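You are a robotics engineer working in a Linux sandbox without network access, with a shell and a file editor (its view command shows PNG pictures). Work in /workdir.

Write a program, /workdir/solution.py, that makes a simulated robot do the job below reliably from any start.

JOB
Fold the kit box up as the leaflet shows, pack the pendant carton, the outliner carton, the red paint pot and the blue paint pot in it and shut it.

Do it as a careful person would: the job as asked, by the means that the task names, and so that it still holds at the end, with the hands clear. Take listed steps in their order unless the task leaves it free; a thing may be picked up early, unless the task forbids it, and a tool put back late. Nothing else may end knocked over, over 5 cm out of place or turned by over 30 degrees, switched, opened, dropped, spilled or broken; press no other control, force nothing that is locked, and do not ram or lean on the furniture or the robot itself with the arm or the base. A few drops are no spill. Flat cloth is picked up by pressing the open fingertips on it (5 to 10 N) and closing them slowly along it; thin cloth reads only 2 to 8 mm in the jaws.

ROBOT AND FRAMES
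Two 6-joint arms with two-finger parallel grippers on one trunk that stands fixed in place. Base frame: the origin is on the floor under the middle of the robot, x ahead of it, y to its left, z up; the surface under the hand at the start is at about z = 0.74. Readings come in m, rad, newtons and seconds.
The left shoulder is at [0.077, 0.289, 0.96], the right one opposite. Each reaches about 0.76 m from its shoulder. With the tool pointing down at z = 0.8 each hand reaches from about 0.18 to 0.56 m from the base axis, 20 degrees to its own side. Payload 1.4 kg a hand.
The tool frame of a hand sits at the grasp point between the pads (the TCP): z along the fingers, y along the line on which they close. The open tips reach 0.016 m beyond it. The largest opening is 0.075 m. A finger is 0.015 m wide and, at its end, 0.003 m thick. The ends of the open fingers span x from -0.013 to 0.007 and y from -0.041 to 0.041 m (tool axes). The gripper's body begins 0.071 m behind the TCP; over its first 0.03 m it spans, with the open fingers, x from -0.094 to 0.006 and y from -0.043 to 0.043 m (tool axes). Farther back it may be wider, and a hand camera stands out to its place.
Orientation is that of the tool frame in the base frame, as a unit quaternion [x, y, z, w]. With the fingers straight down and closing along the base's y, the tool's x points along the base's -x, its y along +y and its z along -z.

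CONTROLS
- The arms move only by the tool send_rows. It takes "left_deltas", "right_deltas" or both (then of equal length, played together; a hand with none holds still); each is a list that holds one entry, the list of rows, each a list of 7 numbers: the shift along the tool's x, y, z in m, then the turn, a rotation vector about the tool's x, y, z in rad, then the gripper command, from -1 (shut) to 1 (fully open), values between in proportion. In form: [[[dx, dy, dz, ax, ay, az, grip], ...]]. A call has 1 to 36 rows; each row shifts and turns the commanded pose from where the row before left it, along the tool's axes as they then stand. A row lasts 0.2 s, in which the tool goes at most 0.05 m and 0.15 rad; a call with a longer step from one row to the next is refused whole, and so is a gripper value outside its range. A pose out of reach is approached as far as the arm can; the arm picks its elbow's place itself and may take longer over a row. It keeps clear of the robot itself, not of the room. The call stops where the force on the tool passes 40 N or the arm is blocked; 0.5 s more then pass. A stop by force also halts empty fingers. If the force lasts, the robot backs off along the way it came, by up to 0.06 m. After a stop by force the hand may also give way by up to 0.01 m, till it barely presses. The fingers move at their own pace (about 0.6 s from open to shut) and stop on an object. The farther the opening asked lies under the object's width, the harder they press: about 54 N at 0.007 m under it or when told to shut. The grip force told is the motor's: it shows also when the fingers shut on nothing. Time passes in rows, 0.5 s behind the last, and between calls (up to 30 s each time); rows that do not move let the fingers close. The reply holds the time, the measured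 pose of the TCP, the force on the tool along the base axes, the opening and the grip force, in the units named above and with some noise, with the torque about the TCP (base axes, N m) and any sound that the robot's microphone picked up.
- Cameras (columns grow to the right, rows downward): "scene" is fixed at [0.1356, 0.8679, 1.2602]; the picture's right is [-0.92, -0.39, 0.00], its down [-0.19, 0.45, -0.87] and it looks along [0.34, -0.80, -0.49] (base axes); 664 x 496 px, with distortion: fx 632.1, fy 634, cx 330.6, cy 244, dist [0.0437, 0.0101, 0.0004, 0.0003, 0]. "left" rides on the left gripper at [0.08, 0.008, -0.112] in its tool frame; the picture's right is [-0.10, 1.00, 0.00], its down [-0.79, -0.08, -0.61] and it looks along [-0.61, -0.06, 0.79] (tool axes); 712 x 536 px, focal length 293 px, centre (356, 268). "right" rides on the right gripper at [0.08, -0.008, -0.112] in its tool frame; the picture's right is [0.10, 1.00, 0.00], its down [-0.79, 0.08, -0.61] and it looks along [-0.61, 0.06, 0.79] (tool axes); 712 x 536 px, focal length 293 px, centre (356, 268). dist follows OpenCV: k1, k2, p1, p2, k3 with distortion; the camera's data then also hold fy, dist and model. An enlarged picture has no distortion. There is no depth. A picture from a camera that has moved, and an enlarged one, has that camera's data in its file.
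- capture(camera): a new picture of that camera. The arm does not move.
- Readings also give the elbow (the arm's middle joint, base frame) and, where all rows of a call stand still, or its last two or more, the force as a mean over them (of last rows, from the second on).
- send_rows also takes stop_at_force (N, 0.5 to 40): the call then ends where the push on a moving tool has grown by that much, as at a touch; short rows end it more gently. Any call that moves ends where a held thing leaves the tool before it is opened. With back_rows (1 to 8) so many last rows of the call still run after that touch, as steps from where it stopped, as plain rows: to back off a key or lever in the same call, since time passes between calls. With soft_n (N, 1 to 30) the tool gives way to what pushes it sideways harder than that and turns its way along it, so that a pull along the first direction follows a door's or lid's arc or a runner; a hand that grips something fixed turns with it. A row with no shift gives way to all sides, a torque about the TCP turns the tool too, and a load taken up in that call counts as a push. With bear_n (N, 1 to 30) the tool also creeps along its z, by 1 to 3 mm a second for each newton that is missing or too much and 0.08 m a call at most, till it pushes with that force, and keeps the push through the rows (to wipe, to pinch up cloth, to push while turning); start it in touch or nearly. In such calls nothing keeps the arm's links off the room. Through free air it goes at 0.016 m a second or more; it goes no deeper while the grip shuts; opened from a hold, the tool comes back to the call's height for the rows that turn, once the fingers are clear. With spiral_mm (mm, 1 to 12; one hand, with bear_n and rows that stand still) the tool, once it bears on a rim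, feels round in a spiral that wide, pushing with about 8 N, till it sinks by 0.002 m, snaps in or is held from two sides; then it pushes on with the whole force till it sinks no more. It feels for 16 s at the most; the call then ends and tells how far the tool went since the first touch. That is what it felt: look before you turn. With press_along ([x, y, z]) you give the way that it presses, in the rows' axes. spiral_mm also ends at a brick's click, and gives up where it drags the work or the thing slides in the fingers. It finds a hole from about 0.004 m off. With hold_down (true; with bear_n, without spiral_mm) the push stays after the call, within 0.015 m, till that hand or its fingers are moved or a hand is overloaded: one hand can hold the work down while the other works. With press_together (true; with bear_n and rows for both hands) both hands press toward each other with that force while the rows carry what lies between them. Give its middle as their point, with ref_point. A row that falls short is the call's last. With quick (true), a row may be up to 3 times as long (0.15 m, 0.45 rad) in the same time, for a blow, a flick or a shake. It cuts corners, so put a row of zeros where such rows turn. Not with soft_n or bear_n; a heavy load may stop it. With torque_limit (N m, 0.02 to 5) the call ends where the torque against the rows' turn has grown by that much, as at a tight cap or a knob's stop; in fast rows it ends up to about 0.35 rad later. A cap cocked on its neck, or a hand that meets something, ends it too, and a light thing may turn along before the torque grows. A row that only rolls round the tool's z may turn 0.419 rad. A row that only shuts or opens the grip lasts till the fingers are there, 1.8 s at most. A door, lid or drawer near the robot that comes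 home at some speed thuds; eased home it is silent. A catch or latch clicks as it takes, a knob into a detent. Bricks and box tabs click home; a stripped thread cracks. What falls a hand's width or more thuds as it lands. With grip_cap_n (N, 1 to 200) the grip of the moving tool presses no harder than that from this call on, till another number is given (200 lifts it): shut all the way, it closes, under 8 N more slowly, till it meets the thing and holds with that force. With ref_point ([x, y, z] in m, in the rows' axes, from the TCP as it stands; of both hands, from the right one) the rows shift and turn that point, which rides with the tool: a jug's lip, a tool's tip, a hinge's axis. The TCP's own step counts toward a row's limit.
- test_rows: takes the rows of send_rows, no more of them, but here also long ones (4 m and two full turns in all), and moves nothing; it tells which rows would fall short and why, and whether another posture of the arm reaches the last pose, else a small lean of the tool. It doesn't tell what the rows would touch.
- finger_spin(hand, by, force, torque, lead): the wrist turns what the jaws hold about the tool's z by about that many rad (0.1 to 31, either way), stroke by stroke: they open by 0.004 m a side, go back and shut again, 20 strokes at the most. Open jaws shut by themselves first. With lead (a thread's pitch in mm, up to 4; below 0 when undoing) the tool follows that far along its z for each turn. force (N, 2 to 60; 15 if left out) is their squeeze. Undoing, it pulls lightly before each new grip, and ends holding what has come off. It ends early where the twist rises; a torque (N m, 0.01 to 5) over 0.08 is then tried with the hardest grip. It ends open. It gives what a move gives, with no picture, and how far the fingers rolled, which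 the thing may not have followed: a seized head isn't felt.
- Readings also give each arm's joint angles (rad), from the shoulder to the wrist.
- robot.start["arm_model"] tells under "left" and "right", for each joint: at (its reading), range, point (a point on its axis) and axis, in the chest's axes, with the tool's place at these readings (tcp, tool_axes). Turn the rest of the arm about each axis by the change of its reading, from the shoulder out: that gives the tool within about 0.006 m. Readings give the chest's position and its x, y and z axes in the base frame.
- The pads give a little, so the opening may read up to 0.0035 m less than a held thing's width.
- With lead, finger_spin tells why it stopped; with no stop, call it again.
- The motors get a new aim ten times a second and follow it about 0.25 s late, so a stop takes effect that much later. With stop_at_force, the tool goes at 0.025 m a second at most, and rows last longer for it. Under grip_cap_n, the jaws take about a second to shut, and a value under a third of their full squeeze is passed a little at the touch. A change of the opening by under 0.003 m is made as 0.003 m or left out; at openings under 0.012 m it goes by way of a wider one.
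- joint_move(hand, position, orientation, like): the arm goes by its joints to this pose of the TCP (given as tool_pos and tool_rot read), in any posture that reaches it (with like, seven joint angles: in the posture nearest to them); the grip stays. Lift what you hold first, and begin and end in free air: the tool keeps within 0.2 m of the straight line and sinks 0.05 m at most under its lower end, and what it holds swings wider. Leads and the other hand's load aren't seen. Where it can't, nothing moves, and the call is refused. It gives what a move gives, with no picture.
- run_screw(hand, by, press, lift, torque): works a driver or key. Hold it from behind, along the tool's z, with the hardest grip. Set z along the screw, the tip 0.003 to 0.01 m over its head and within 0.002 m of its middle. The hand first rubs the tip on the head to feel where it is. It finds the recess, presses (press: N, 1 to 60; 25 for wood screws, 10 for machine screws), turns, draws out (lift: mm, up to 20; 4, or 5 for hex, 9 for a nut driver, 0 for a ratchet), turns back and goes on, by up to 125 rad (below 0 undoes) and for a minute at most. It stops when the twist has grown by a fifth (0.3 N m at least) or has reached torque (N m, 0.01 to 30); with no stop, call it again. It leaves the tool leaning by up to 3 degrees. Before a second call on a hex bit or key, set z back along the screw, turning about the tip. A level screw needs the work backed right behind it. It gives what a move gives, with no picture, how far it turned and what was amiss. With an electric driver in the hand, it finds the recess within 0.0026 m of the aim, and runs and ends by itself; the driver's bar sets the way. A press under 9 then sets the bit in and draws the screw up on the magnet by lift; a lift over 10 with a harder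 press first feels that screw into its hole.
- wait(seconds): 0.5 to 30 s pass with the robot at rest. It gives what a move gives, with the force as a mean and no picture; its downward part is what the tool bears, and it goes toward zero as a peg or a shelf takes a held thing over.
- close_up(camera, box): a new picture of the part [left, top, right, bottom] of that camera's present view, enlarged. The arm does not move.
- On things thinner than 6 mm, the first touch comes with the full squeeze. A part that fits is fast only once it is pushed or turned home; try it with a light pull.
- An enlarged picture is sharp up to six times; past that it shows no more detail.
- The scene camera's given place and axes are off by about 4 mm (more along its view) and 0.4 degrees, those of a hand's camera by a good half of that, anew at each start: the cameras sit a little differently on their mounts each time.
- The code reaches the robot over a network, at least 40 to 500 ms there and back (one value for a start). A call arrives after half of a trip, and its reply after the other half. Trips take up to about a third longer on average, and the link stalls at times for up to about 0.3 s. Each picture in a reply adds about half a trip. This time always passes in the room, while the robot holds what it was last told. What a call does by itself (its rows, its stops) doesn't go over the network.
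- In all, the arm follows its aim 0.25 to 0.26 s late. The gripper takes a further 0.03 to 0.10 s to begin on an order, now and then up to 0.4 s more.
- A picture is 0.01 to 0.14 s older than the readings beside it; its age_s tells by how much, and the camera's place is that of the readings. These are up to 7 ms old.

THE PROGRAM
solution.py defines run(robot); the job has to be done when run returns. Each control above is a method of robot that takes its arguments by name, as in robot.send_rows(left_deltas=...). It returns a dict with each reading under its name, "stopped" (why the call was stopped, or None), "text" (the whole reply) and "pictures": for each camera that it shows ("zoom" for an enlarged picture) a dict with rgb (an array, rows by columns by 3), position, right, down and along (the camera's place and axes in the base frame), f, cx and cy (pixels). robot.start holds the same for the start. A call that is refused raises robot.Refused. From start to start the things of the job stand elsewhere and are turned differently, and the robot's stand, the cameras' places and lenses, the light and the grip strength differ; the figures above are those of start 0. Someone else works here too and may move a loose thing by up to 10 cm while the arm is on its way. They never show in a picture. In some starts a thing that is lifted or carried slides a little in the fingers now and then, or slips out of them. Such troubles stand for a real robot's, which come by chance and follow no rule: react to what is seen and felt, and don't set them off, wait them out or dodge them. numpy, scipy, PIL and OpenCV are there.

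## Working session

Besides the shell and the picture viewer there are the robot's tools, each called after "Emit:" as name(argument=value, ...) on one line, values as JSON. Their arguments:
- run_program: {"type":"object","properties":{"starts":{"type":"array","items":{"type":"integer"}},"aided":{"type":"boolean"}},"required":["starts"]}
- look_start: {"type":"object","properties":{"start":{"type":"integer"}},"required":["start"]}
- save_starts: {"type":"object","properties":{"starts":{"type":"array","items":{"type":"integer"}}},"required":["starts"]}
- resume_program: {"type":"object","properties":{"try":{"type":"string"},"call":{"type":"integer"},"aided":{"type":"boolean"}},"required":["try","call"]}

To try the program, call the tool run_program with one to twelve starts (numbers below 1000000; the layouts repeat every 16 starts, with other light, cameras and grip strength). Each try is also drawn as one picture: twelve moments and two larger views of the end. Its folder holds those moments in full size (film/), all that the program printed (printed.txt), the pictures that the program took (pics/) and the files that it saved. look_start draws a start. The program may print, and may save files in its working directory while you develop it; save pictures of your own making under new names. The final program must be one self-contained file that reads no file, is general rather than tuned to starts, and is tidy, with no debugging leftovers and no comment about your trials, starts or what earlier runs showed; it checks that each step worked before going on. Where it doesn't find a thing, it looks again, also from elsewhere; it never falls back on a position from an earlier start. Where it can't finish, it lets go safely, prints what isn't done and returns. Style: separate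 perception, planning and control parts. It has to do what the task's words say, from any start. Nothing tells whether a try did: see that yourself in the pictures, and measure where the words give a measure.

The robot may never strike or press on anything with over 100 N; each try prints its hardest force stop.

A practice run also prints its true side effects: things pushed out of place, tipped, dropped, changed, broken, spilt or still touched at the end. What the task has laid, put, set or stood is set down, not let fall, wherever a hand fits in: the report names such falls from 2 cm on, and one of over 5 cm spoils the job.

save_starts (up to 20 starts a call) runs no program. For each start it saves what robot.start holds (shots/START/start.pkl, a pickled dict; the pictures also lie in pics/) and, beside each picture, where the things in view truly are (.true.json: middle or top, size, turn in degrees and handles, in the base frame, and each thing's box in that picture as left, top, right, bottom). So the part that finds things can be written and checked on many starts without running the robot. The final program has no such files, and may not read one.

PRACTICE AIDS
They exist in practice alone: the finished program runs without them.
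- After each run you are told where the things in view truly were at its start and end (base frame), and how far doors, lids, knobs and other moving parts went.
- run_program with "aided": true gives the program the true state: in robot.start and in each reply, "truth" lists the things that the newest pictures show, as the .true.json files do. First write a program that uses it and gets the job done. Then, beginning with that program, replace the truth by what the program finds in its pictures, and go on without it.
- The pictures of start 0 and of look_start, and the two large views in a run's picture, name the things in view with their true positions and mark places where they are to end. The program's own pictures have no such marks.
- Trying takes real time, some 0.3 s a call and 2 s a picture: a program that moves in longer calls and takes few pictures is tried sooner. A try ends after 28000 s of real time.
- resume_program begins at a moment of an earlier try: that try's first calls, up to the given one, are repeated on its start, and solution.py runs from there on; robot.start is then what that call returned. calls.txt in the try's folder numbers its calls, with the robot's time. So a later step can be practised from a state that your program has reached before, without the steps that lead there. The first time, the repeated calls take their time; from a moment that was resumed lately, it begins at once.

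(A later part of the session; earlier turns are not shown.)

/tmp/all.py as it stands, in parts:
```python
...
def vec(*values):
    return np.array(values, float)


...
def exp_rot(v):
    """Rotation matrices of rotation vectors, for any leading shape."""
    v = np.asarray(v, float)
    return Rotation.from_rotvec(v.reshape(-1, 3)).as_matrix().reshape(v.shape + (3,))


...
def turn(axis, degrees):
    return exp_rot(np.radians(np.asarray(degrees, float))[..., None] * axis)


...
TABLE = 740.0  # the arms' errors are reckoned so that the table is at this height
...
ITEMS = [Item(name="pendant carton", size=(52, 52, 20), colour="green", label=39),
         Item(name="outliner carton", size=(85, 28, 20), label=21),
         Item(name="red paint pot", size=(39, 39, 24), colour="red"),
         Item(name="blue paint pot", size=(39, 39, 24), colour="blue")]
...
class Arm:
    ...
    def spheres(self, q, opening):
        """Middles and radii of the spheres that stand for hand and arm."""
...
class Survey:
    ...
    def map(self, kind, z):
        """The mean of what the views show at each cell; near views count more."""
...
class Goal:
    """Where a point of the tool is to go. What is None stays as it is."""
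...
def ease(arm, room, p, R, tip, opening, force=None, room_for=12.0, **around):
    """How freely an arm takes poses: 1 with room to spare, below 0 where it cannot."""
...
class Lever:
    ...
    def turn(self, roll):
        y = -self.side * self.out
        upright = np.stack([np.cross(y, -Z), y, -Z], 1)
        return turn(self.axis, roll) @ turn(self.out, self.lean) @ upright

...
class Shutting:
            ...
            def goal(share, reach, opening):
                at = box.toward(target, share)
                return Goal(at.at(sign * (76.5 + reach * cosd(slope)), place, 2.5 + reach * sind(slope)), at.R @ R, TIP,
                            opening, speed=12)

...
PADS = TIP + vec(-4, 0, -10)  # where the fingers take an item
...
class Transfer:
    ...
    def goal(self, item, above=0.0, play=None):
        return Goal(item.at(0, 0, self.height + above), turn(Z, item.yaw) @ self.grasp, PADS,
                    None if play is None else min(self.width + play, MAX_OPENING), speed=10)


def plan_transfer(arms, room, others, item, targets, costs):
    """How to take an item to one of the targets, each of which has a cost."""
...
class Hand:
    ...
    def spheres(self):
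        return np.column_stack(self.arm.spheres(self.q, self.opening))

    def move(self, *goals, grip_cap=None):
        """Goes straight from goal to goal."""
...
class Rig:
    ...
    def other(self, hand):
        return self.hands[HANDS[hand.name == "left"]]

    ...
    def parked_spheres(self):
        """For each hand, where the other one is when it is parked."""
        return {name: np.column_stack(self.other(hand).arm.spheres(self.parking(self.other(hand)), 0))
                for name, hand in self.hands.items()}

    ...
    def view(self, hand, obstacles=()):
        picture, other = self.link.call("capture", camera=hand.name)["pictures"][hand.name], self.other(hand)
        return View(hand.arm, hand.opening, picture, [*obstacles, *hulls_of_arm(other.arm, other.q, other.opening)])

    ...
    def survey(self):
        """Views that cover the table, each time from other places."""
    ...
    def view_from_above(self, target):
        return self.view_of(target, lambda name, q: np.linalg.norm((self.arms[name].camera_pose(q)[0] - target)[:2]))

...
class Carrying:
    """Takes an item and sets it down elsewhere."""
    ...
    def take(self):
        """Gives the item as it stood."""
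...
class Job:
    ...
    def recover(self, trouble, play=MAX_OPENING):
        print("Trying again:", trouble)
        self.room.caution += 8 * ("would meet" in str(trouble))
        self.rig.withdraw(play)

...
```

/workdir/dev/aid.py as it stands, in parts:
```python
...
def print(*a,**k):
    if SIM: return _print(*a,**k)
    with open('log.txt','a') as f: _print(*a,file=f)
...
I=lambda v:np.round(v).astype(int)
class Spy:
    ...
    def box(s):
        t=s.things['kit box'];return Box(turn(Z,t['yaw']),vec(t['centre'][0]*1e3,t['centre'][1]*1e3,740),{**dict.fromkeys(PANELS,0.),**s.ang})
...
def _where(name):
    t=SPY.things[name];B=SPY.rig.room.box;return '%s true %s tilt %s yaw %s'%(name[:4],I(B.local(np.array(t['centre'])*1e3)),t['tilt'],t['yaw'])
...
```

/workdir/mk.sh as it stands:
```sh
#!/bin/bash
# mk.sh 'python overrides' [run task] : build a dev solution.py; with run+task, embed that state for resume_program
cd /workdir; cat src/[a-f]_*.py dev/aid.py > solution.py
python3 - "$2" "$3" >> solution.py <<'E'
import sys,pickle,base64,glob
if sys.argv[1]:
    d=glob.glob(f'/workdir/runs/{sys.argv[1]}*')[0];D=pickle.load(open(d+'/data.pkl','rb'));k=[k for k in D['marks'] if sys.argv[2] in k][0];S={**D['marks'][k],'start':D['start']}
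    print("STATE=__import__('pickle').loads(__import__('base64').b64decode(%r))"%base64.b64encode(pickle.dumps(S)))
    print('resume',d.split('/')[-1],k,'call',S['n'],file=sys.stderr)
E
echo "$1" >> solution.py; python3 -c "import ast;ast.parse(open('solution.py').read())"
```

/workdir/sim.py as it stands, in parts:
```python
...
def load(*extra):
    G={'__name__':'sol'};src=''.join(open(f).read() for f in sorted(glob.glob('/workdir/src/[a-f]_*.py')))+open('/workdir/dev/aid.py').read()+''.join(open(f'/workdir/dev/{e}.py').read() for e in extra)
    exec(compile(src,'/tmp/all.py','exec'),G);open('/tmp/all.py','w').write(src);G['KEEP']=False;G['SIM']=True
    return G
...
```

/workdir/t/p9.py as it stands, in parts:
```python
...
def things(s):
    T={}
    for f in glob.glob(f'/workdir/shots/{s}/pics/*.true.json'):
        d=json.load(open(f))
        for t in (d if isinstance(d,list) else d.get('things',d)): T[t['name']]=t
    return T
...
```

Emit:
resume_program(try="064_start37", call=872, aided=true)

```text
start 37: the program ran to its end; ended at 3048 s after 425 calls; force stops 0; side effects: kit tiles was dropped, not set down; kit liner was dropped, not set down; kit red was dropped, not set down; kit blue was dropped, not set down; pendant carton was let fall 12 cm into its place; outliner carton was let fall 11 cm into its place; picture: runs/071_start37/film.png
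truly, at the start (base frame, m): kit box middle [0.489, 0.15, 0.741], turned 12.0 degrees; pendant carton middle [0.624, -0.257, 0.75], turned 83.0 degrees; kit box inside top [0.489, 0.151, 0.743], turned 12.0 degrees; outliner carton middle [0.482, -0.213, 0.75], turned 164.0 degrees; red paint pot middle [0.315, -0.049, 0.752], turned -123.0 degrees; blue paint pot middle [0.298, -0.151, 0.752], turned -107.0 degrees; kit box left side middle [0.388, 0.129, 0.741], turned to -0.0 degrees (shut 90.0, open 0.0); kit box left front ear middle [0.41, 0.023, 0.741], turned to -0.0 degrees (shut 90.0, open 0.0); kit box left back ear middle [0.367, 0.234, 0.741], turned to 0.0 degrees (shut 90.0, open 0.0); kit box front wall middle [0.511, 0.043, 0.741], turned to -0.0 degrees (shut 90.0, open 0.0); kit box wall top middle [0.517, 0.014, 0.741], turned to -0.0 degrees (shut 90.0, open 0.0); kit box back wall middle [0.467, 0.256, 0.741], turned to -0.0 degrees (shut 90.0, open 0.0); kit box inner wall middle [0.523, -0.015, 0.741], turned to -0.0 degrees (shut 90.0, open 0.0); kit box left lid wing middle [0.356, 0.341, 0.741], turned to 0.0 degrees (shut 90.0, open 0.0); kit box lid middle [0.447, 0.356, 0.741], turned to 0.0 degrees (shut 90.0, open 0.0); kit box right side middle [0.59, 0.17, 0.741], turned to -0.0 degrees (shut 90.0, open 0.0)
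truly, at the end (base frame, m): kit box middle [0.366, 0.008, 0.741], turned -2.0 degrees; pendant carton middle [0.51, 0.049, 0.75], turned 115.0 degrees; kit box left back ear middle [0.322, 0.088, 0.768], turned to 90.4 degrees (shut 90.0, open 0.0); kit box wall top middle [0.363, -0.071, 0.795], turned to 77.2 degrees (shut 90.0, open 0.0); kit box back wall middle [0.369, 0.09, 0.768], turned to 87.9 degrees (shut 90.0, open 0.0); kit box front wall middle [0.363, -0.074, 0.768], turned to 89.6 degrees (shut 90.0, open 0.0); kit box inner wall middle [0.363, -0.067, 0.77], turned to 101.8 degrees (shut 90.0, open 0.0); kit box lid middle [0.366, 0.015, 0.791], turned to 94.6 degrees (shut 90.0, open 0.0); kit box left lid wing middle [0.294, 0.015, 0.771], turned to 88.1 degrees (shut 90.0, open 0.0); kit box left side middle [0.29, 0.011, 0.768], turned to 89.8 degrees (shut 90.0, open 0.0); kit box right side middle [0.443, 0.005, 0.768], turned to 89.7 degrees (shut 90.0, open 0.0)
truly, parts that move: kit box left side turns from 90 (shut) to 0 (open) degrees: -0 at the start, -0 to 135.9 on the way, 89.8 at the end; kit box left front ear turns from 90 (shut) to 0 (open) degrees: -0 at the start, -2.8 to 146.7 on the way, 89.6 at the end; kit box left back ear turns from 90 (shut) to 0 (open) degrees: 0 at the start, -2.8 to 163.6 on the way, 90.4 at the end; kit box front wall turns from 90 (shut) to 0 (open) degrees: -0 at the start, -0.3 to 90.6 on the way, 89.6 at the end; kit box wall top turns from 90 (shut) to 0 (open) degrees: -0 at the start, -0.1 to 79.8 on the way, 77.2 at the end; kit box back wall turns from 90 (shut) to 0 (open) degrees: -0 at the start, -1.2 to 90.5 on the way, 87.9 at the end; kit box inner wall turns from 90 (shut) to 0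 (open) degrees: -0 at the start, -0 to 121.5 on the way, 101.8 at the end; kit box left lid wing turns from 90 (shut) to 0 (open) degrees: 0 at the start, 0 to 148.6 on the way, 88.1 at the end
```

```bash
cd /workdir && grep "DROP\|FOUND\|LOST\|PACKED\|FAILED\|carry\|pull\|Trying\|DONE\|TROUBLE\|Error" runs/071_start37/log.txt | cut -c1-140
```

```text
  carry pend right 1.36 [ 623 -261] (-10 -24,4) -> [343  48 743] (90 -0,-24)
  DROP pend at [151 -45 149]
Trying again: the pendant carton is not in the jaws
  FOUND pend true [174 -79  10] tilt 0 yaw 124.0 as [178 -81   0] [52 52 20] shot 13
  carry pend right 1.28 [545 -69] (34 -20,-13) -> [343  47 743] (90 -0,-24)
Trying again: the pendant carton is not in the jaws
  FOUND pend true [170   9  10] tilt 0 yaw 125.0 as [173   7   0] [52 52 20] shot 26
  carry pend left 1.26 [540  19] (-56 -13,20) -> [343  47 743] (-90 0,24)
  DROP pend at [ 63  -9 147]
Trying again: the pendant carton is not in the jaws
  LOST pend true [142  35  10] tilt 180 yaw 115.0 shot 47
  FAILED the pendant carton is nowhere to be seen pend true [142  35  10] tilt 180 yaw 115.0
  carry outl right 1.39 [ 479 -219] (-20 -22,8) -> [401  44 743] (90 -0,-24)
  DROP outl at [30 17 92]
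Trying again: the outliner carton is not in the jaws
  LOST outl true [ 3 36 13] tilt 180 yaw -88.0 shot 73
  FAILED the outliner carton is nowhere to be seen outl true [ 3 36 13] tilt 180 yaw -88.0
  carry red  right 1.48 [ 366 -303] (60 -0,-0) -> [339 -15 743] (60 -0,-0)
  DROP red  at [-34 -29  55]
Trying again: the red paint pot is not in the jaws
  FOUND red  true [-31 -28  15] tilt 0 yaw -123.0 as [-29 -25   3] [39 39 24] shot 87
  carry red  left 1.46 [339 -11] (60 -0,-0) -> [340 -14 743] (60 -0,-0)
  DROP red  at [-32 -47  83]
Trying again: the red paint pot is not in the jaws
  FOUND red  true [-29 -31  15] tilt 0 yaw -123.0 as [-28 -29   3] [39 39 24] shot 100
  carry red  left 1.45 [340 -15] (60 -0,-0) -> [340 -14 743] (60 -0,-0)
  DROP red  at [-32 -52 112]
Trying again: the red paint pot is not in the jaws
  FOUND red  true [-30 -31  15] tilt 0 yaw -122.0 as [-28 -28   3] [39 39 24] shot 113
  carry red  right 1.41 [340 -14] (60 -6,-10) -> [340 -14 743] (60 -6,-10)
  PACKED red  true [-31 -32  15] tilt 0 yaw -123.0
  carry blue right 1.44 [ 290 -260] (90 -0,-12) -> [396 -25 743] (90 -0,-12)
  DROP blue at [ 14 -44  59]
Trying again: the blue paint pot is not in the jaws
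  FOUND blue true [ 25 -40  15] tilt 0 yaw -108.0 as [ 29 -41   3] [39 39 24] shot 130
  carry blue right 1.02 [397 -27] (90 -0,-12) -> [395 -25 743] (90 -0,-12)
  DROP blue at [ 12 -47   2]
  PACKED blue true [ 24 -43  15] tilt 0 yaw -108.0
DONE
```

```bash
cd /workdir && cat > t/sh.py <<'EOF'
import sys,pickle,cv2,numpy as np,glob
D=pickle.load(open(glob.glob(f'/workdir/runs/{sys.argv[1]}*')[0]+'/data.pkl','rb'));out=[]
for k in map(int,sys.argv[3:]):
    im=cv2.imdecode(D['shots'][k]['pic']['rgb'],1)[:400,:,::-1].copy();cv2.putText(im,str(k),(4,20),0,.7,(0,255,255),2);out.append(im)
c=int(sys.argv[2])
while len(out)%c: out.append(out[0]*0)
cv2.imwrite('/tmp/m.png',np.vstack([np.hstack(out[i:i+c]) for i in range(0,len(out),c)]))
EOF
python3 t/sh.py 071 3 46 72 71 68 86 87
```

```text
(no output)
```

View /tmp/m.png

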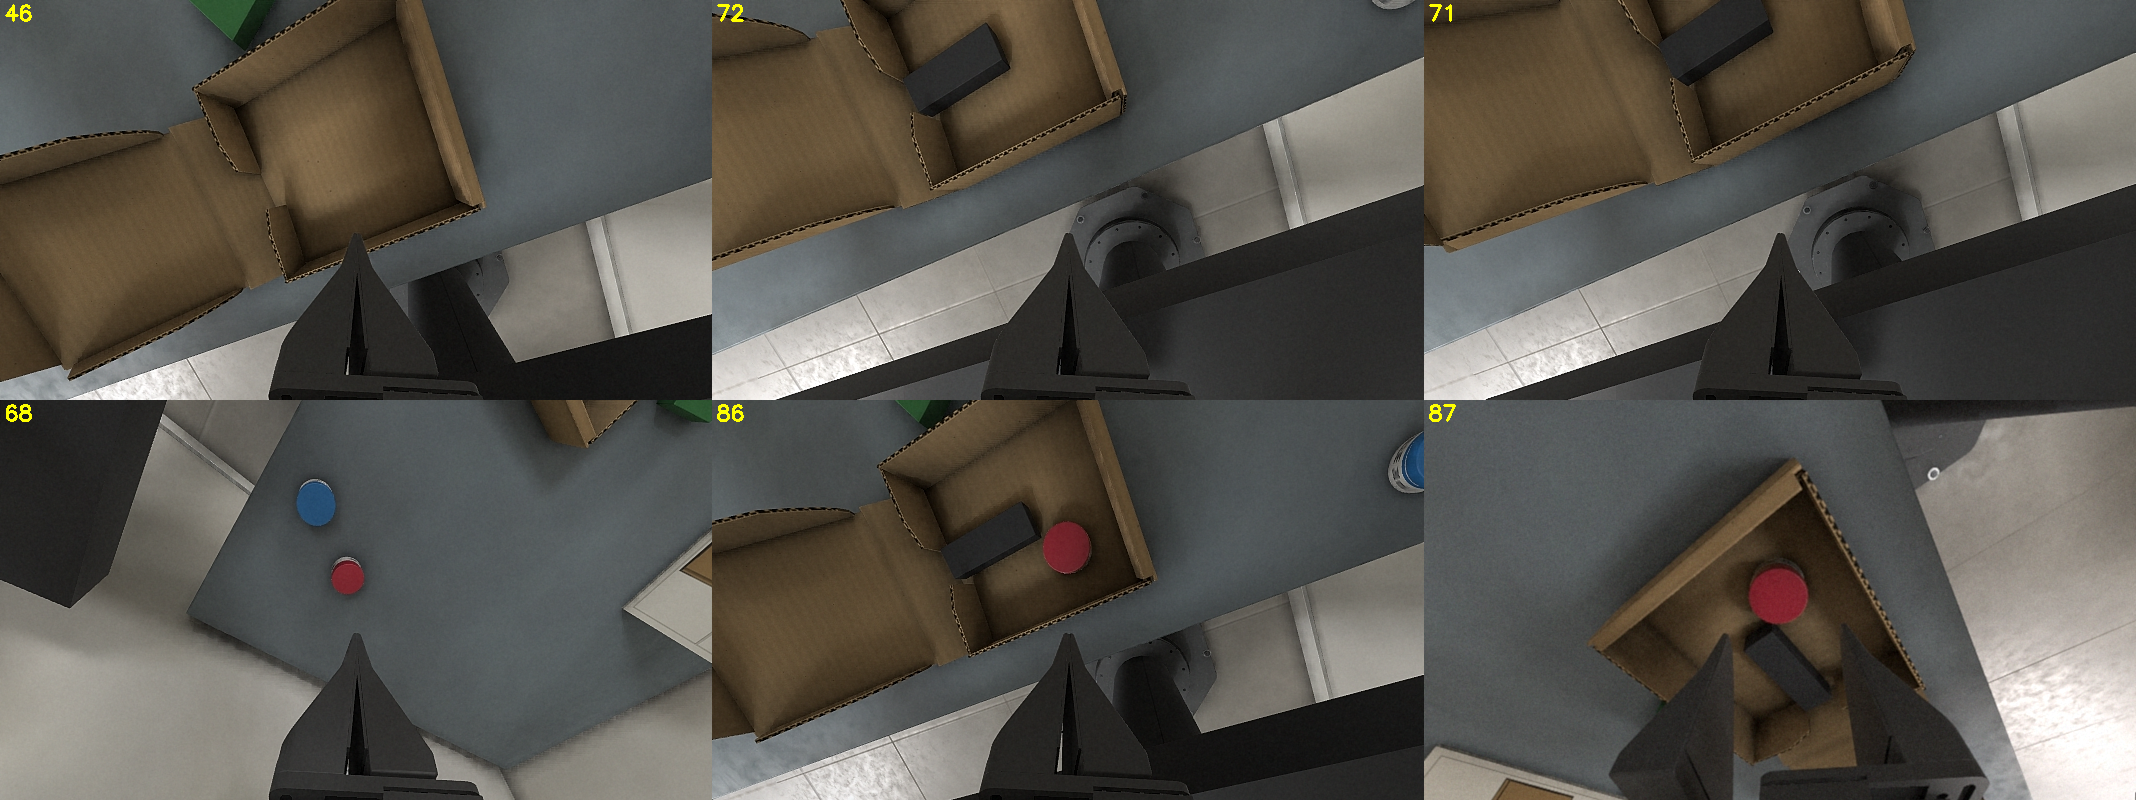

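```bash
cd /workdir && python3 - <<'EOF'
import pickle
D=pickle.load(open('/workdir/runs/071_start37/data.pkl','rb'))
for t in D['shots'][86]['truth']:
    if 'kit' not in t['name']: print(t)
EOF
grep -n "\.label\|ITEMS\|\.colour" src/*.py; grep -n "^def ease" -A28 src/d_planning.py; grep -n "^class Placed" -B1 -A22 src/*.py | cut -d- -f3-
```

```text
{'name': 'pendant carton', 'centre': [0.51, 0.049, 0.75], 'size': [0.052, 0.052, 0.02], 'yaw': 115.0, 'tilt': 180, 'foot_top_z': [0.74, 0.76]}
{'name': 'outliner carton', 'centre': [0.371, 0.049, 0.753], 'size': [0.085, 0.028, 0.02], 'yaw': -88.0, 'tilt': 180, 'foot_top_z': [0.743, 0.763]}
{'name': 'red paint pot', 'centre': [0.337, -0.014, 0.755], 'size': [0.039, 0.039, 0.024], 'yaw': -123.0, 'tilt': 0, 'foot_top_z': [0.743, 0.767]}
{'name': 'blue paint pot', 'centre': [0.29, -0.262, 0.752], 'size': [0.039, 0.039, 0.024], 'yaw': -107.0, 'tilt': 0, 'foot_top_z': [0.74, 0.764]}
src/b_models.py:199:        if self.label:
src/b_models.py:205:        if not self.label:
src/b_models.py:210:ITEMS = [Item(name="pendant carton", size=(52, 52, 20), colour="green", label=39),
src/c_perception.py:540:    if item.label:
src/c_perception.py:541:        shift = (width - item.label) / 2 * bool(item.colour)
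src/c_perception.py:542:        beyond = (np.abs(grid[:, :2] - (0, shift)) - (length / 2, item.label / 2)).max(1)
src/c_perception.py:546:        image = survey.map(item.colour, z + height - 3) / 2
src/c_perception.py:548:    if item.label and item.colour:
src/c_perception.py:549:        stripe = patch(-length / 2, length / 2, -width / 2, width / 2 - item.label, survey.cell / 2)
src/c_perception.py:550:        parts.append((survey.map(item.colour, z + height) * 0.3, stripe))
src/c_perception.py:558:    yaws = item.yaw + np.arange(-16, 17, 2) if item.label else [0]
src/c_perception.py:566:    yaws = range(-180, 180, 10) if item.label else [0]
src/d_planning.py:688:    yaws = range(0, 360, 30 if not item.label else 90 if item.size[0] == item.size[1] else 180)
src/d_planning.py:797:    step = 30 if not item.label else 90 if item.size[0] == item.size[1] else 180
src/e_control.py:359:        item = find_item(views, next(item for item in ITEMS if item.name == name), possible)
src/f_job.py:38:        return room.leaflet and all([rig.find_item(views, item.name) for item in ITEMS])
src/f_job.py:261:        tasks += [(f"packing the {item.name}", partial(self.pack, item.name)) for item in ITEMS]
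84:def ease(arm, room, p, R, tip, opening, force=None, room_for=12.0, **around):
85-    """How freely an arm takes poses: 1 with room to spare, below 0 where it cannot."""
86-    q = arm.true_joints(p - apply(R, tip), R)
87-    margin = arm.margin(q)
88-    reached = margin > 0
89-    score = np.minimum(margin / 0.2, 1.0)
90-    if reached.any():
91-        middles, radii = arm.spheres(q[reached], opening)
92-        gap = room.clearance(middles, radii, **around)
93-        if force is not None:
94-            tips = np.broadcast_to(tip, q.shape[:-1] + (3,))[reached]
95-            pressing = q[reached] + arm.torques(q[reached], force, tips) / STIFFNESS
96-            body = room.body_distance(arm.spheres(pressing, opening)[0]) - radii
97-            gap = np.minimum(gap, np.minimum(body.min(-1) - 6, arm.margin(pressing) * 100))
98-            bent = pressing - q[reached]  # the robot stops when a joint is too far behind
99-            gap = np.minimum(gap, (0.42 - np.hypot(bent[:, 1:4].sum(1), bent[:, 4])) * 120)
100-            gap = np.minimum(gap, (150 - np.linalg.norm(arm.pose(pressing)[0] - arm.pose(q[reached])[0], axis=1)) / 2)
101-        score[reached] = np.minimum(score[reached], gap / room_for)
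102-    return score
103-
104-
105-def plan_route(arm, room, start, end, opening, margin=30.0, **around):
106-    """Joint angles through which the arm gets from start to end in free air."""
107-    def gaps(a, b, count):
108-        q = a[..., None, :] + (b - a)[..., None, :] * np.linspace(0, 1, count)[:, None]
109-        return room.clearance(*arm.spheres(q, opening), working=False, **around)
110-
111-    ends = gaps(start, end, 2)
112-    wanted = np.minimum(margin, np.minimum(ends[0] - 2 + np.arange(24) * 4.0, ends[1] - 2 + np.arange(24)[::-1] * 4.0))
@dataclass
src/b_models.py:154:class Placed:
    """Something that stands on a level surface."""
    origin: np.ndarray = None
    yaw: float = 0.0

    def at(self, x, y, z):
        return self.origin + turn(Z, self.yaw) @ vec(x, y, z)

    def local(self, points):
        return (points - self.origin) @ turn(Z, self.yaw)


class Table(Placed):
    """Its near right corner; x runs along the wall, y along the near edge."""

    def support(self, points):
        """How far points are from the edges; negative beyond them."""
        return self.local(points)[..., :2].min(-1)

    def wall_distance(self, points):
        return self.local(points)[..., 1]
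```

```bash
cd /workdir && cat >> dev/aid.py <<'EOF'
# ---- tumbling experiment
def tumble(job,name,rng,angle):
    rig,room=job.rig,job.room;item=room.items[name]
    for room.attempt in rng.integers(3,99,4):
        plan=plan_transfer(job.arms,room,rig.parked_spheres(),item,[item],[0.])
        if plan.score>0: break
    else: return print('  no grasp',name)
    c=Carrying(rig,plan);item=c.take();h=c.hand;g=plan.goal(item,90);h.move(g)
    n=600;axes=turn(Z,rng.uniform(0,360,n))@X;ang=np.radians(angle+rng.uniform(-15,5,n));z=rng.uniform(35,90,n)
    P=vec(*g.p[:2],TABLE)+z[:,None]*Z;ok=np.ones(n)
    for s in (.25,.5,.75,1):
        R=exp_rot(axes*ang[:,None]*s)@g.R;ok=np.minimum(ok,ease(h.arm,room,g.p+(P-g.p)*s,R,PADS,plan.width+10,working=False,others=rig.other(h).spheres()))
    k=np.argmax(np.minimum(ok,.5)-z/1000)
    if ok[k]<.3: print('  no tumble',name);h.move(plan.goal(item,2))
    else: h.move(Goal(P[k],R[k],PADS,speed=10));print('  tumble',name[:4],I(np.degrees(ang[k])),I(z[k]))
    h.move(Goal(grip=plan.width+14),Goal(),Goal());h.move(Goal(g.p+20*Z,g.R,PADS,speed=12));rig.view(h)
    t=SPY.things[name];room.items[name]=replace(item,origin=vec(*np.array(t['centre'][:2])*1e3,TABLE))
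def tumbling(job):
    rng=np.random.default_rng(SEED+int(job.room.box.origin[0]*10))
    def one(name):
        try: tumble(job,name,rng,rng.choice([85,110,130]))
        except Trouble as e: job.recover(e)
    def look():
        print('  survey from',len(SPY.shots));job.rig.survey()
        for n,i in job.room.items.items(): job.rig.view_from_above(vec(*np.array(SPY.things[n]['centre'][:2])*1e3,TABLE));print('  ',_where(n),'shot',len(SPY.shots)-1)
    return [('tumbling '+i.name,partial(one,i.name)) for i in ITEMS]+[('looking',look)]
EOF
./mk.sh 'Job.tasks=tumbling'
```

```text
(no output)
```

Emit:
run_program(starts=[2,9,13], aided=true)

```text
start 2: the program ran to its end; ended at 246 s after 114 calls; force stops 0; side effects: kit red was dropped, not set down; red paint pot was let fall 5 cm into its place; picture: runs/072_start2/film.png
truly, at the start (base frame, m): kit box middle [0.353, 0.021, 0.741], turned 6.0 degrees; pendant carton middle [0.511, -0.253, 0.75], turned -118.0 degrees; kit box inside top [0.353, 0.023, 0.743], turned 6.0 degrees; outliner carton middle [0.425, -0.324, 0.75], turned 69.0 degrees; red paint pot middle [0.3, -0.248, 0.752], turned 129.0 degrees; blue paint pot middle [0.24, -0.404, 0.752], turned -111.0 degrees; kit box left side middle [0.25, 0.01, 0.741], turned to -0.0 degrees (shut 90.0, open 0.0); kit box left front ear middle [0.263, -0.097, 0.741], turned to -0.0 degrees (shut 90.0, open 0.0); kit box front wall middle [0.365, -0.086, 0.741], turned to -0.0 degrees (shut 90.0, open 0.0); kit box left back ear middle [0.239, 0.117, 0.741], turned to 0.0 degrees (shut 90.0, open 0.0); kit box back wall middle [0.341, 0.129, 0.741], turned to -0.0 degrees (shut 90.0, open 0.0); kit box wall top middle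 [0.368, -0.116, 0.741], turned to -0.0 degrees (shut 90.0, open 0.0); kit box inner wall middle [0.372, -0.145, 0.741], turned to -0.0 degrees (shut 90.0, open 0.0); kit box right side middle [0.455, 0.033, 0.741], turned to -0.0 degrees (shut 90.0, open 0.0); kit box right front ear middle [0.467, -0.074, 0.741], turned to -0.0 degrees (shut 90.0, open 0.0); kit box right back ear middle [0.443, 0.14, 0.741], turned to 0.0 degrees (shut 90.0, open 0.0)
truly, at the end (base frame, m): kit box middle [0.353, 0.021, 0.741], turned 6.0 degrees; pendant carton middle [0.509, -0.251, 0.75], turned -118.0 degrees; kit box inside top [0.353, 0.023, 0.743], turned 6.0 degrees; outliner carton middle [0.423, -0.322, 0.75], turned 68.0 degrees; red paint pot middle [0.265, -0.189, 0.752], turned -54.0 degrees; blue paint pot middle [0.241, -0.404, 0.752], turned -111.0 degrees; kit box lid flap middle [0.318, 0.329, 0.741], turned to 0.0 degrees (shut 90.0, open 0.0); kit box lid middle [0.329, 0.231, 0.741], turned to 0.0 degrees (shut 90.0, open 0.0); kit box left lid wing middle [0.237, 0.224, 0.741], turned to 0.0 degrees (shut 90.0, open 0.0); kit box right lid wing middle [0.421, 0.245, 0.741], turned to 0.0 degrees (shut 90.0, open 0.0); kit box inner wall middle [0.372, -0.145, 0.741], turned to -0.0 degrees (shut 90.0, open 0.0); kit box back wall middle [0.341, 0.129, 0.741], turned to -0.0 degrees (shut 90.0, open 0.0); kit box left back ear middle [0.239, 0.117, 0.741], turned to 0.0 degrees (shut 90.0, open 0.0); kit box wall top middle [0.368, -0.116, 0.741], turned to -0.0 degrees (shut 90.0, open 0.0); kit box left front ear middle [0.263, -0.097, 0.741], turned to -0.0 degrees (shut 90.0, open 0.0); kit box right back ear middle [0.443, 0.14, 0.741], turned to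 0.0 degrees (shut 90.0, open 0.0)
truly, parts that move: kit box left side turns from 90 (shut) to 0 (open) degrees: -0 at the start, -0 to -0 on the way, -0 at the end; kit box left front ear turns from 90 (shut) to 0 (open) degrees: -0 at the start, -0 to -0 on the way, -0 at the end; kit box front wall turns from 90 (shut) to 0 (open) degrees: -0 at the start, -0 to -0 on the way, -0 at the end; kit box left back ear turns from 90 (shut) to 0 (open) degrees: 0 at the start, 0 to 0 on the way, 0 at the end; kit box back wall turns from 90 (shut) to 0 (open) degrees: -0 at the start, -0 to -0 on the way, -0 at the end; kit box wall top turns from 90 (shut) to 0 (open) degrees: -0 at the start, -0 to -0 on the way, -0 at the end; kit box inner wall turns from 90 (shut) to 0 (open) degrees: -0 at the start, -0 to -0 on the way, -0 at the end; kit box right side turns from 90 (shut) to 0 (open) degrees: -0 at the start, -0 to -0 on the way, -0 at the end

start 9: the program ran to its end; ended at 238 s after 119 calls; force stops 0; side effects: blue paint pot was let fall 5 cm into its place; picture: runs/072_start9/film.png
truly, at the start (base frame, m): kit box middle [0.352, 0.036, 0.741], turned 2.0 degrees; pendant carton middle [0.513, -0.124, 0.75], turned -108.0 degrees; kit box inside top [0.352, 0.038, 0.743], turned 2.0 degrees; outliner carton middle [0.46, -0.248, 0.75], turned 120.0 degrees; red paint pot middle [0.482, -0.34, 0.752], turned 46.0 degrees; blue paint pot middle [0.301, -0.224, 0.752], turned -71.0 degrees; kit box left side middle [0.249, 0.033, 0.741], turned to -0.0 degrees (shut 90.0, open 0.0); kit box left front ear middle [0.252, -0.075, 0.741], turned to -0.0 degrees (shut 90.0, open 0.0); kit box front wall middle [0.355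, -0.072, 0.741], turned to -0.0 degrees (shut 90.0, open 0.0); kit box left back ear middle [0.246, 0.14, 0.741], turned to 0.0 degrees (shut 90.0, open 0.0); kit box back wall middle [0.348, 0.144, 0.741], turned to -0.0 degrees (shut 90.0, open 0.0); kit box wall top middle [0.356, -0.102, 0.741], turned to -0.0 degrees (shut 90.0, open 0.0); kit box inner wall middle [0.357, -0.132, 0.741], turned to -0.0 degrees (shut 90.0, open 0.0); kit box right side middle [0.455, 0.039, 0.741], turned to -0.0 degrees (shut 90.0, open 0.0); kit box right front ear middle [0.458, -0.068, 0.741], turned to -0.0 degrees (shut 90.0, open 0.0); kit box right back ear middle [0.451, 0.147, 0.741], turned to 0.0 degrees (shut 90.0, open 0.0)
truly, at the end (base frame, m): kit box middle [0.352, 0.036, 0.741], turned 2.0 degrees; pendant carton middle [0.511, -0.126, 0.75], turned -108.0 degrees; kit box inside top [0.352, 0.038, 0.743], turned 2.0 degrees; outliner carton middle [0.458, -0.25, 0.75], turned 120.0 degrees; red paint pot middle [0.481, -0.339, 0.752], turned 46.0 degrees; blue paint pot middle [0.327, -0.251, 0.752], turned -82.0 degrees; kit box lid flap middle [0.342, 0.345, 0.741], turned to 0.0 degrees (shut 90.0, open 0.0); kit box left lid wing middle [0.253, 0.248, 0.741], turned to 0.0 degrees (shut 90.0, open 0.0); kit box lid middle [0.345, 0.247, 0.741], turned to 0.0 degrees (shut 90.0, open 0.0); kit box right lid wing middle [0.437, 0.253, 0.741], turned to 0.0 degrees (shut 90.0, open 0.0); kit box back wall middle [0.348, 0.144, 0.741], turned to -0.0 degrees (shut 90.0, open 0.0); kit box left back ear middle [0.246, 0.14, 0.741], turned to 0.0 degrees (shut 90.0, open 0.0); kit box inner wall middle [0.357, -0.132, 0.741], turned to -0.0 degrees (shut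 90.0, open 0.0); kit box wall top middle [0.356, -0.102, 0.741], turned to -0.0 degrees (shut 90.0, open 0.0); kit box right back ear middle [0.451, 0.147, 0.741], turned to 0.0 degrees (shut 90.0, open 0.0); kit box left front ear middle [0.252, -0.075, 0.741], turned to -0.0 degrees (shut 90.0, open 0.0)
truly, parts that move: kit box left side turns from 90 (shut) to 0 (open) degrees: -0 at the start, -0 to -0 on the way, -0 at the end; kit box left front ear turns from 90 (shut) to 0 (open) degrees: -0 at the start, -0 to -0 on the way, -0 at the end; kit box front wall turns from 90 (shut) to 0 (open) degrees: -0 at the start, -0 to -0 on the way, -0 at the end; kit box left back ear turns from 90 (shut) to 0 (open) degrees: 0 at the start, 0 to 0 on the way, 0 at the end; kit box back wall turns from 90 (shut) to 0 (open) degrees: -0 at the start, -0 to -0 on the way, -0 at the end; kit box wall top turns from 90 (shut) to 0 (open) degrees: -0 at the start, -0 to -0 on the way, -0 at the end; kit box inner wall turns from 90 (shut) to 0 (open) degrees: -0 at the start, -0 to -0 on the way, -0 at the end; kit box right side turns from 90 (shut) to 0 (open) degrees: -0 at the start, -0 to -0 on the way, -0 at the end

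start 13: the program ran to its end; ended at 240 s after 106 calls; force stops 0; side effects: none; picture: runs/072_start13/film.png
truly, at the start (base frame, m): kit box middle [0.481, -0.054, 0.741], turned 10.0 degrees; pendant carton middle [0.617, -0.298, 0.75], turned -176.0 degrees; kit box inside top [0.481, -0.053, 0.743], turned 10.0 degrees; outliner carton middle [0.444, -0.366, 0.75], turned 154.0 degrees; red paint pot middle [0.59, -0.379, 0.752], turned -123.0 degrees; blue paint pot middle [0.356, -0.256, 0.752], turned -105.0 degrees; kit box left back ear middle [0.361, 0.033, 0.741], turned to 0.0 degrees (shut 90.0, open 0.0); kit box left side middle [0.38, -0.072, 0.741], turned to -0.0 degrees (shut 90.0, open 0.0); kit box left lid wing middle [0.353, 0.141, 0.741], turned to 0.0 degrees (shut 90.0, open 0.0); kit box back wall middle [0.462, 0.052, 0.741], turned to -0.0 degrees (shut 90.0, open 0.0); kit box lid middle [0.444, 0.154, 0.741], turned to 0.0 degrees (shut 90.0, open 0.0); kit box left front ear middle [0.399, -0.178, 0.741], turned to -0.0 degrees (shut 90.0, open 0.0); kit box front wall middle [0.501, -0.161, 0.741], turned to -0.0 degrees (shut 90.0, open 0.0); kit box inner wall middle [0.511, -0.219, 0.741], turned to -0.0 degrees (shut 90.0, open 0.0); kit box lid flap middle [0.427, 0.25, 0.741], turned to 0.0 degrees (shut 90.0, open 0.0); kit box right back ear middle [0.564, 0.07, 0.741], turned to 0.0 degrees (shut 90.0, open 0.0)
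truly, at the end (base frame, m): kit box middle [0.481, -0.054, 0.741], turned 10.0 degrees; pendant carton middle [0.613, -0.328, 0.75], turned 177.0 degrees; kit box inside top [0.481, -0.053, 0.743], turned 10.0 degrees; outliner carton middle [0.441, -0.37, 0.75], turned 153.0 degrees; red paint pot middle [0.648, -0.444, 0.752], turned -127.0 degrees; blue paint pot middle [0.382, -0.233, 0.752], turned -113.0 degrees; kit box lid flap middle [0.427, 0.25, 0.741], turned to 0.0 degrees (shut 90.0, open 0.0); kit box left front ear middle [0.399, -0.178, 0.741], turned to -0.0 degrees (shut 90.0, open 0.0); kit box left lid wing middle [0.353, 0.141, 0.741], turned to 0.0 degrees (shut 90.0, open 0.0); kit box lid middle [0.444, 0.154, 0.741], turned to 0.0 degrees (shut 90.0, open 0.0); kit box inner wall middle [0.511, -0.219, 0.741], turned to -0.0 degrees (shut 90.0, open 0.0); kit box wall top middle [0.506, -0.19, 0.741], turned to -0.0 degrees (shut 90.0, open 0.0); kit box front wall middle [0.501, -0.161, 0.741], turned to -0.0 degrees (shut 90.0, open 0.0); kit box left side middle [0.38, -0.072, 0.741], turned to -0.0 degrees (shut 90.0, open 0.0); kit box right lid wing middle [0.535, 0.173, 0.741], turned to 0.0 degrees (shut 90.0, open 0.0); kit box left back ear middle [0.361, 0.033, 0.741], turned to 0.0 degrees (shut 90.0, open 0.0)
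truly, parts that move: kit box left back ear turns from 90 (shut) to 0 (open) degrees: 0 at the start, 0 to 0 on the way, 0 at the end; kit box left side turns from 90 (shut) to 0 (open) degrees: -0 at the start, -0 to -0 on the way, -0 at the end; kit box left lid wing turns from 90 (shut) to 0 (open) degrees: 0 at the start, 0 to 0 on the way, 0 at the end; kit box back wall turns from 90 (shut) to 0 (open) degrees: -0 at the start, -0 to -0 on the way, -0 at the end; kit box lid turns from 90 (shut) to 0 (open) degrees: 0 at the start, 0 to 0 on the way, 0 at the end; kit box left front ear turns from 90 (shut) to 0 (open) degrees: -0 at the start, -0 to -0 on the way, -0 at the end; kit box front wall turns from 90 (shut) to 0 (open) degrees: -0 at the start, -0 to -0 on the way, -0 at the end; kit box inner wall turns from 90 (shut) to 0 (open) degrees: -0 at the start, -0 to -0 on the way, -0 at the end
```

```bash
cd /workdir && for d in runs/072_*; do grep "tumble\|true.*tilt\|grasp\|Trying\|TROUBLE\|Error" $d/log.txt | cut -c1-100 | tr '\n' ';'; echo; done
```

```text
  tumble pend 72 37;  no tumble outliner carton;Trying again: the red paint pot is not where it should be;  tumble blue 72 42;   red  true [  90 -413   12] tilt 0 yaw -127.0 shot 32;   pend true [  76 -293   10] tilt 0 yaw 177.0 shot 33;   outl true [-100 -303   10] tilt 0 yaw 153.0 shot 34;   blue true [-134 -157   12] tilt 0 yaw -113.0 shot 35;
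  no tumble pendant carton;  no tumble outliner carton;  tumble red  71 82;  no tumble blue paint pot;   pend true [ 123 -289   10] tilt 0 yaw -118.0 shot 33;   outl true [  30 -350   10] tilt 0 yaw 68.0 shot 34;   red  true [-112 -200   12] tilt 180 yaw -54.0 shot 35;   blue true [-160 -411   12] tilt 0 yaw -111.0 shot 36;
  no tumble pendant carton;  no tumble outliner carton;  no tumble red paint pot;  tumble blue 70 72;   pend true [ 153 -167   10] tilt 0 yaw -108.0 shot 33;   outl true [  96 -289   10] tilt 0 yaw 120.0 shot 34;   red  true [ 116 -379   12] tilt 0 yaw 46.0 shot 35;   blue true [ -35 -286   12] tilt 0 yaw -82.0 shot 36;
```

```bash
cd /workdir && python3 - <<'EOF'
import sys;sys.path.insert(0,'/workdir/t')
import pickle,cv2,numpy as np
D=pickle.load(open('/workdir/runs/072_start2/data.pkl','rb'));out=[]
for s in D['shots'][20:]:
    t=[t for t in s['truth'] if t['name']=='red paint pot' and t['tilt']>90]
    if not t: continue
    p=s['pic'];d=np.array(t[0]['centre'])-p['position'];z=d@p['along'];u,v=p['f']*(d@p['right'])/z+p['cx'],p['f']*(d@p['down'])/z+p['cy']
    im=cv2.getRectSubPix(cv2.imdecode(p['rgb'],1)[...,::-1].copy(),(130,130),(float(u),float(v)));out.append(cv2.resize(im,None,fx=2,fy=2))
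cv2.imwrite('/tmp/m.png',np.hstack(out[:7]))
EOF
```

```text
(no output)
```

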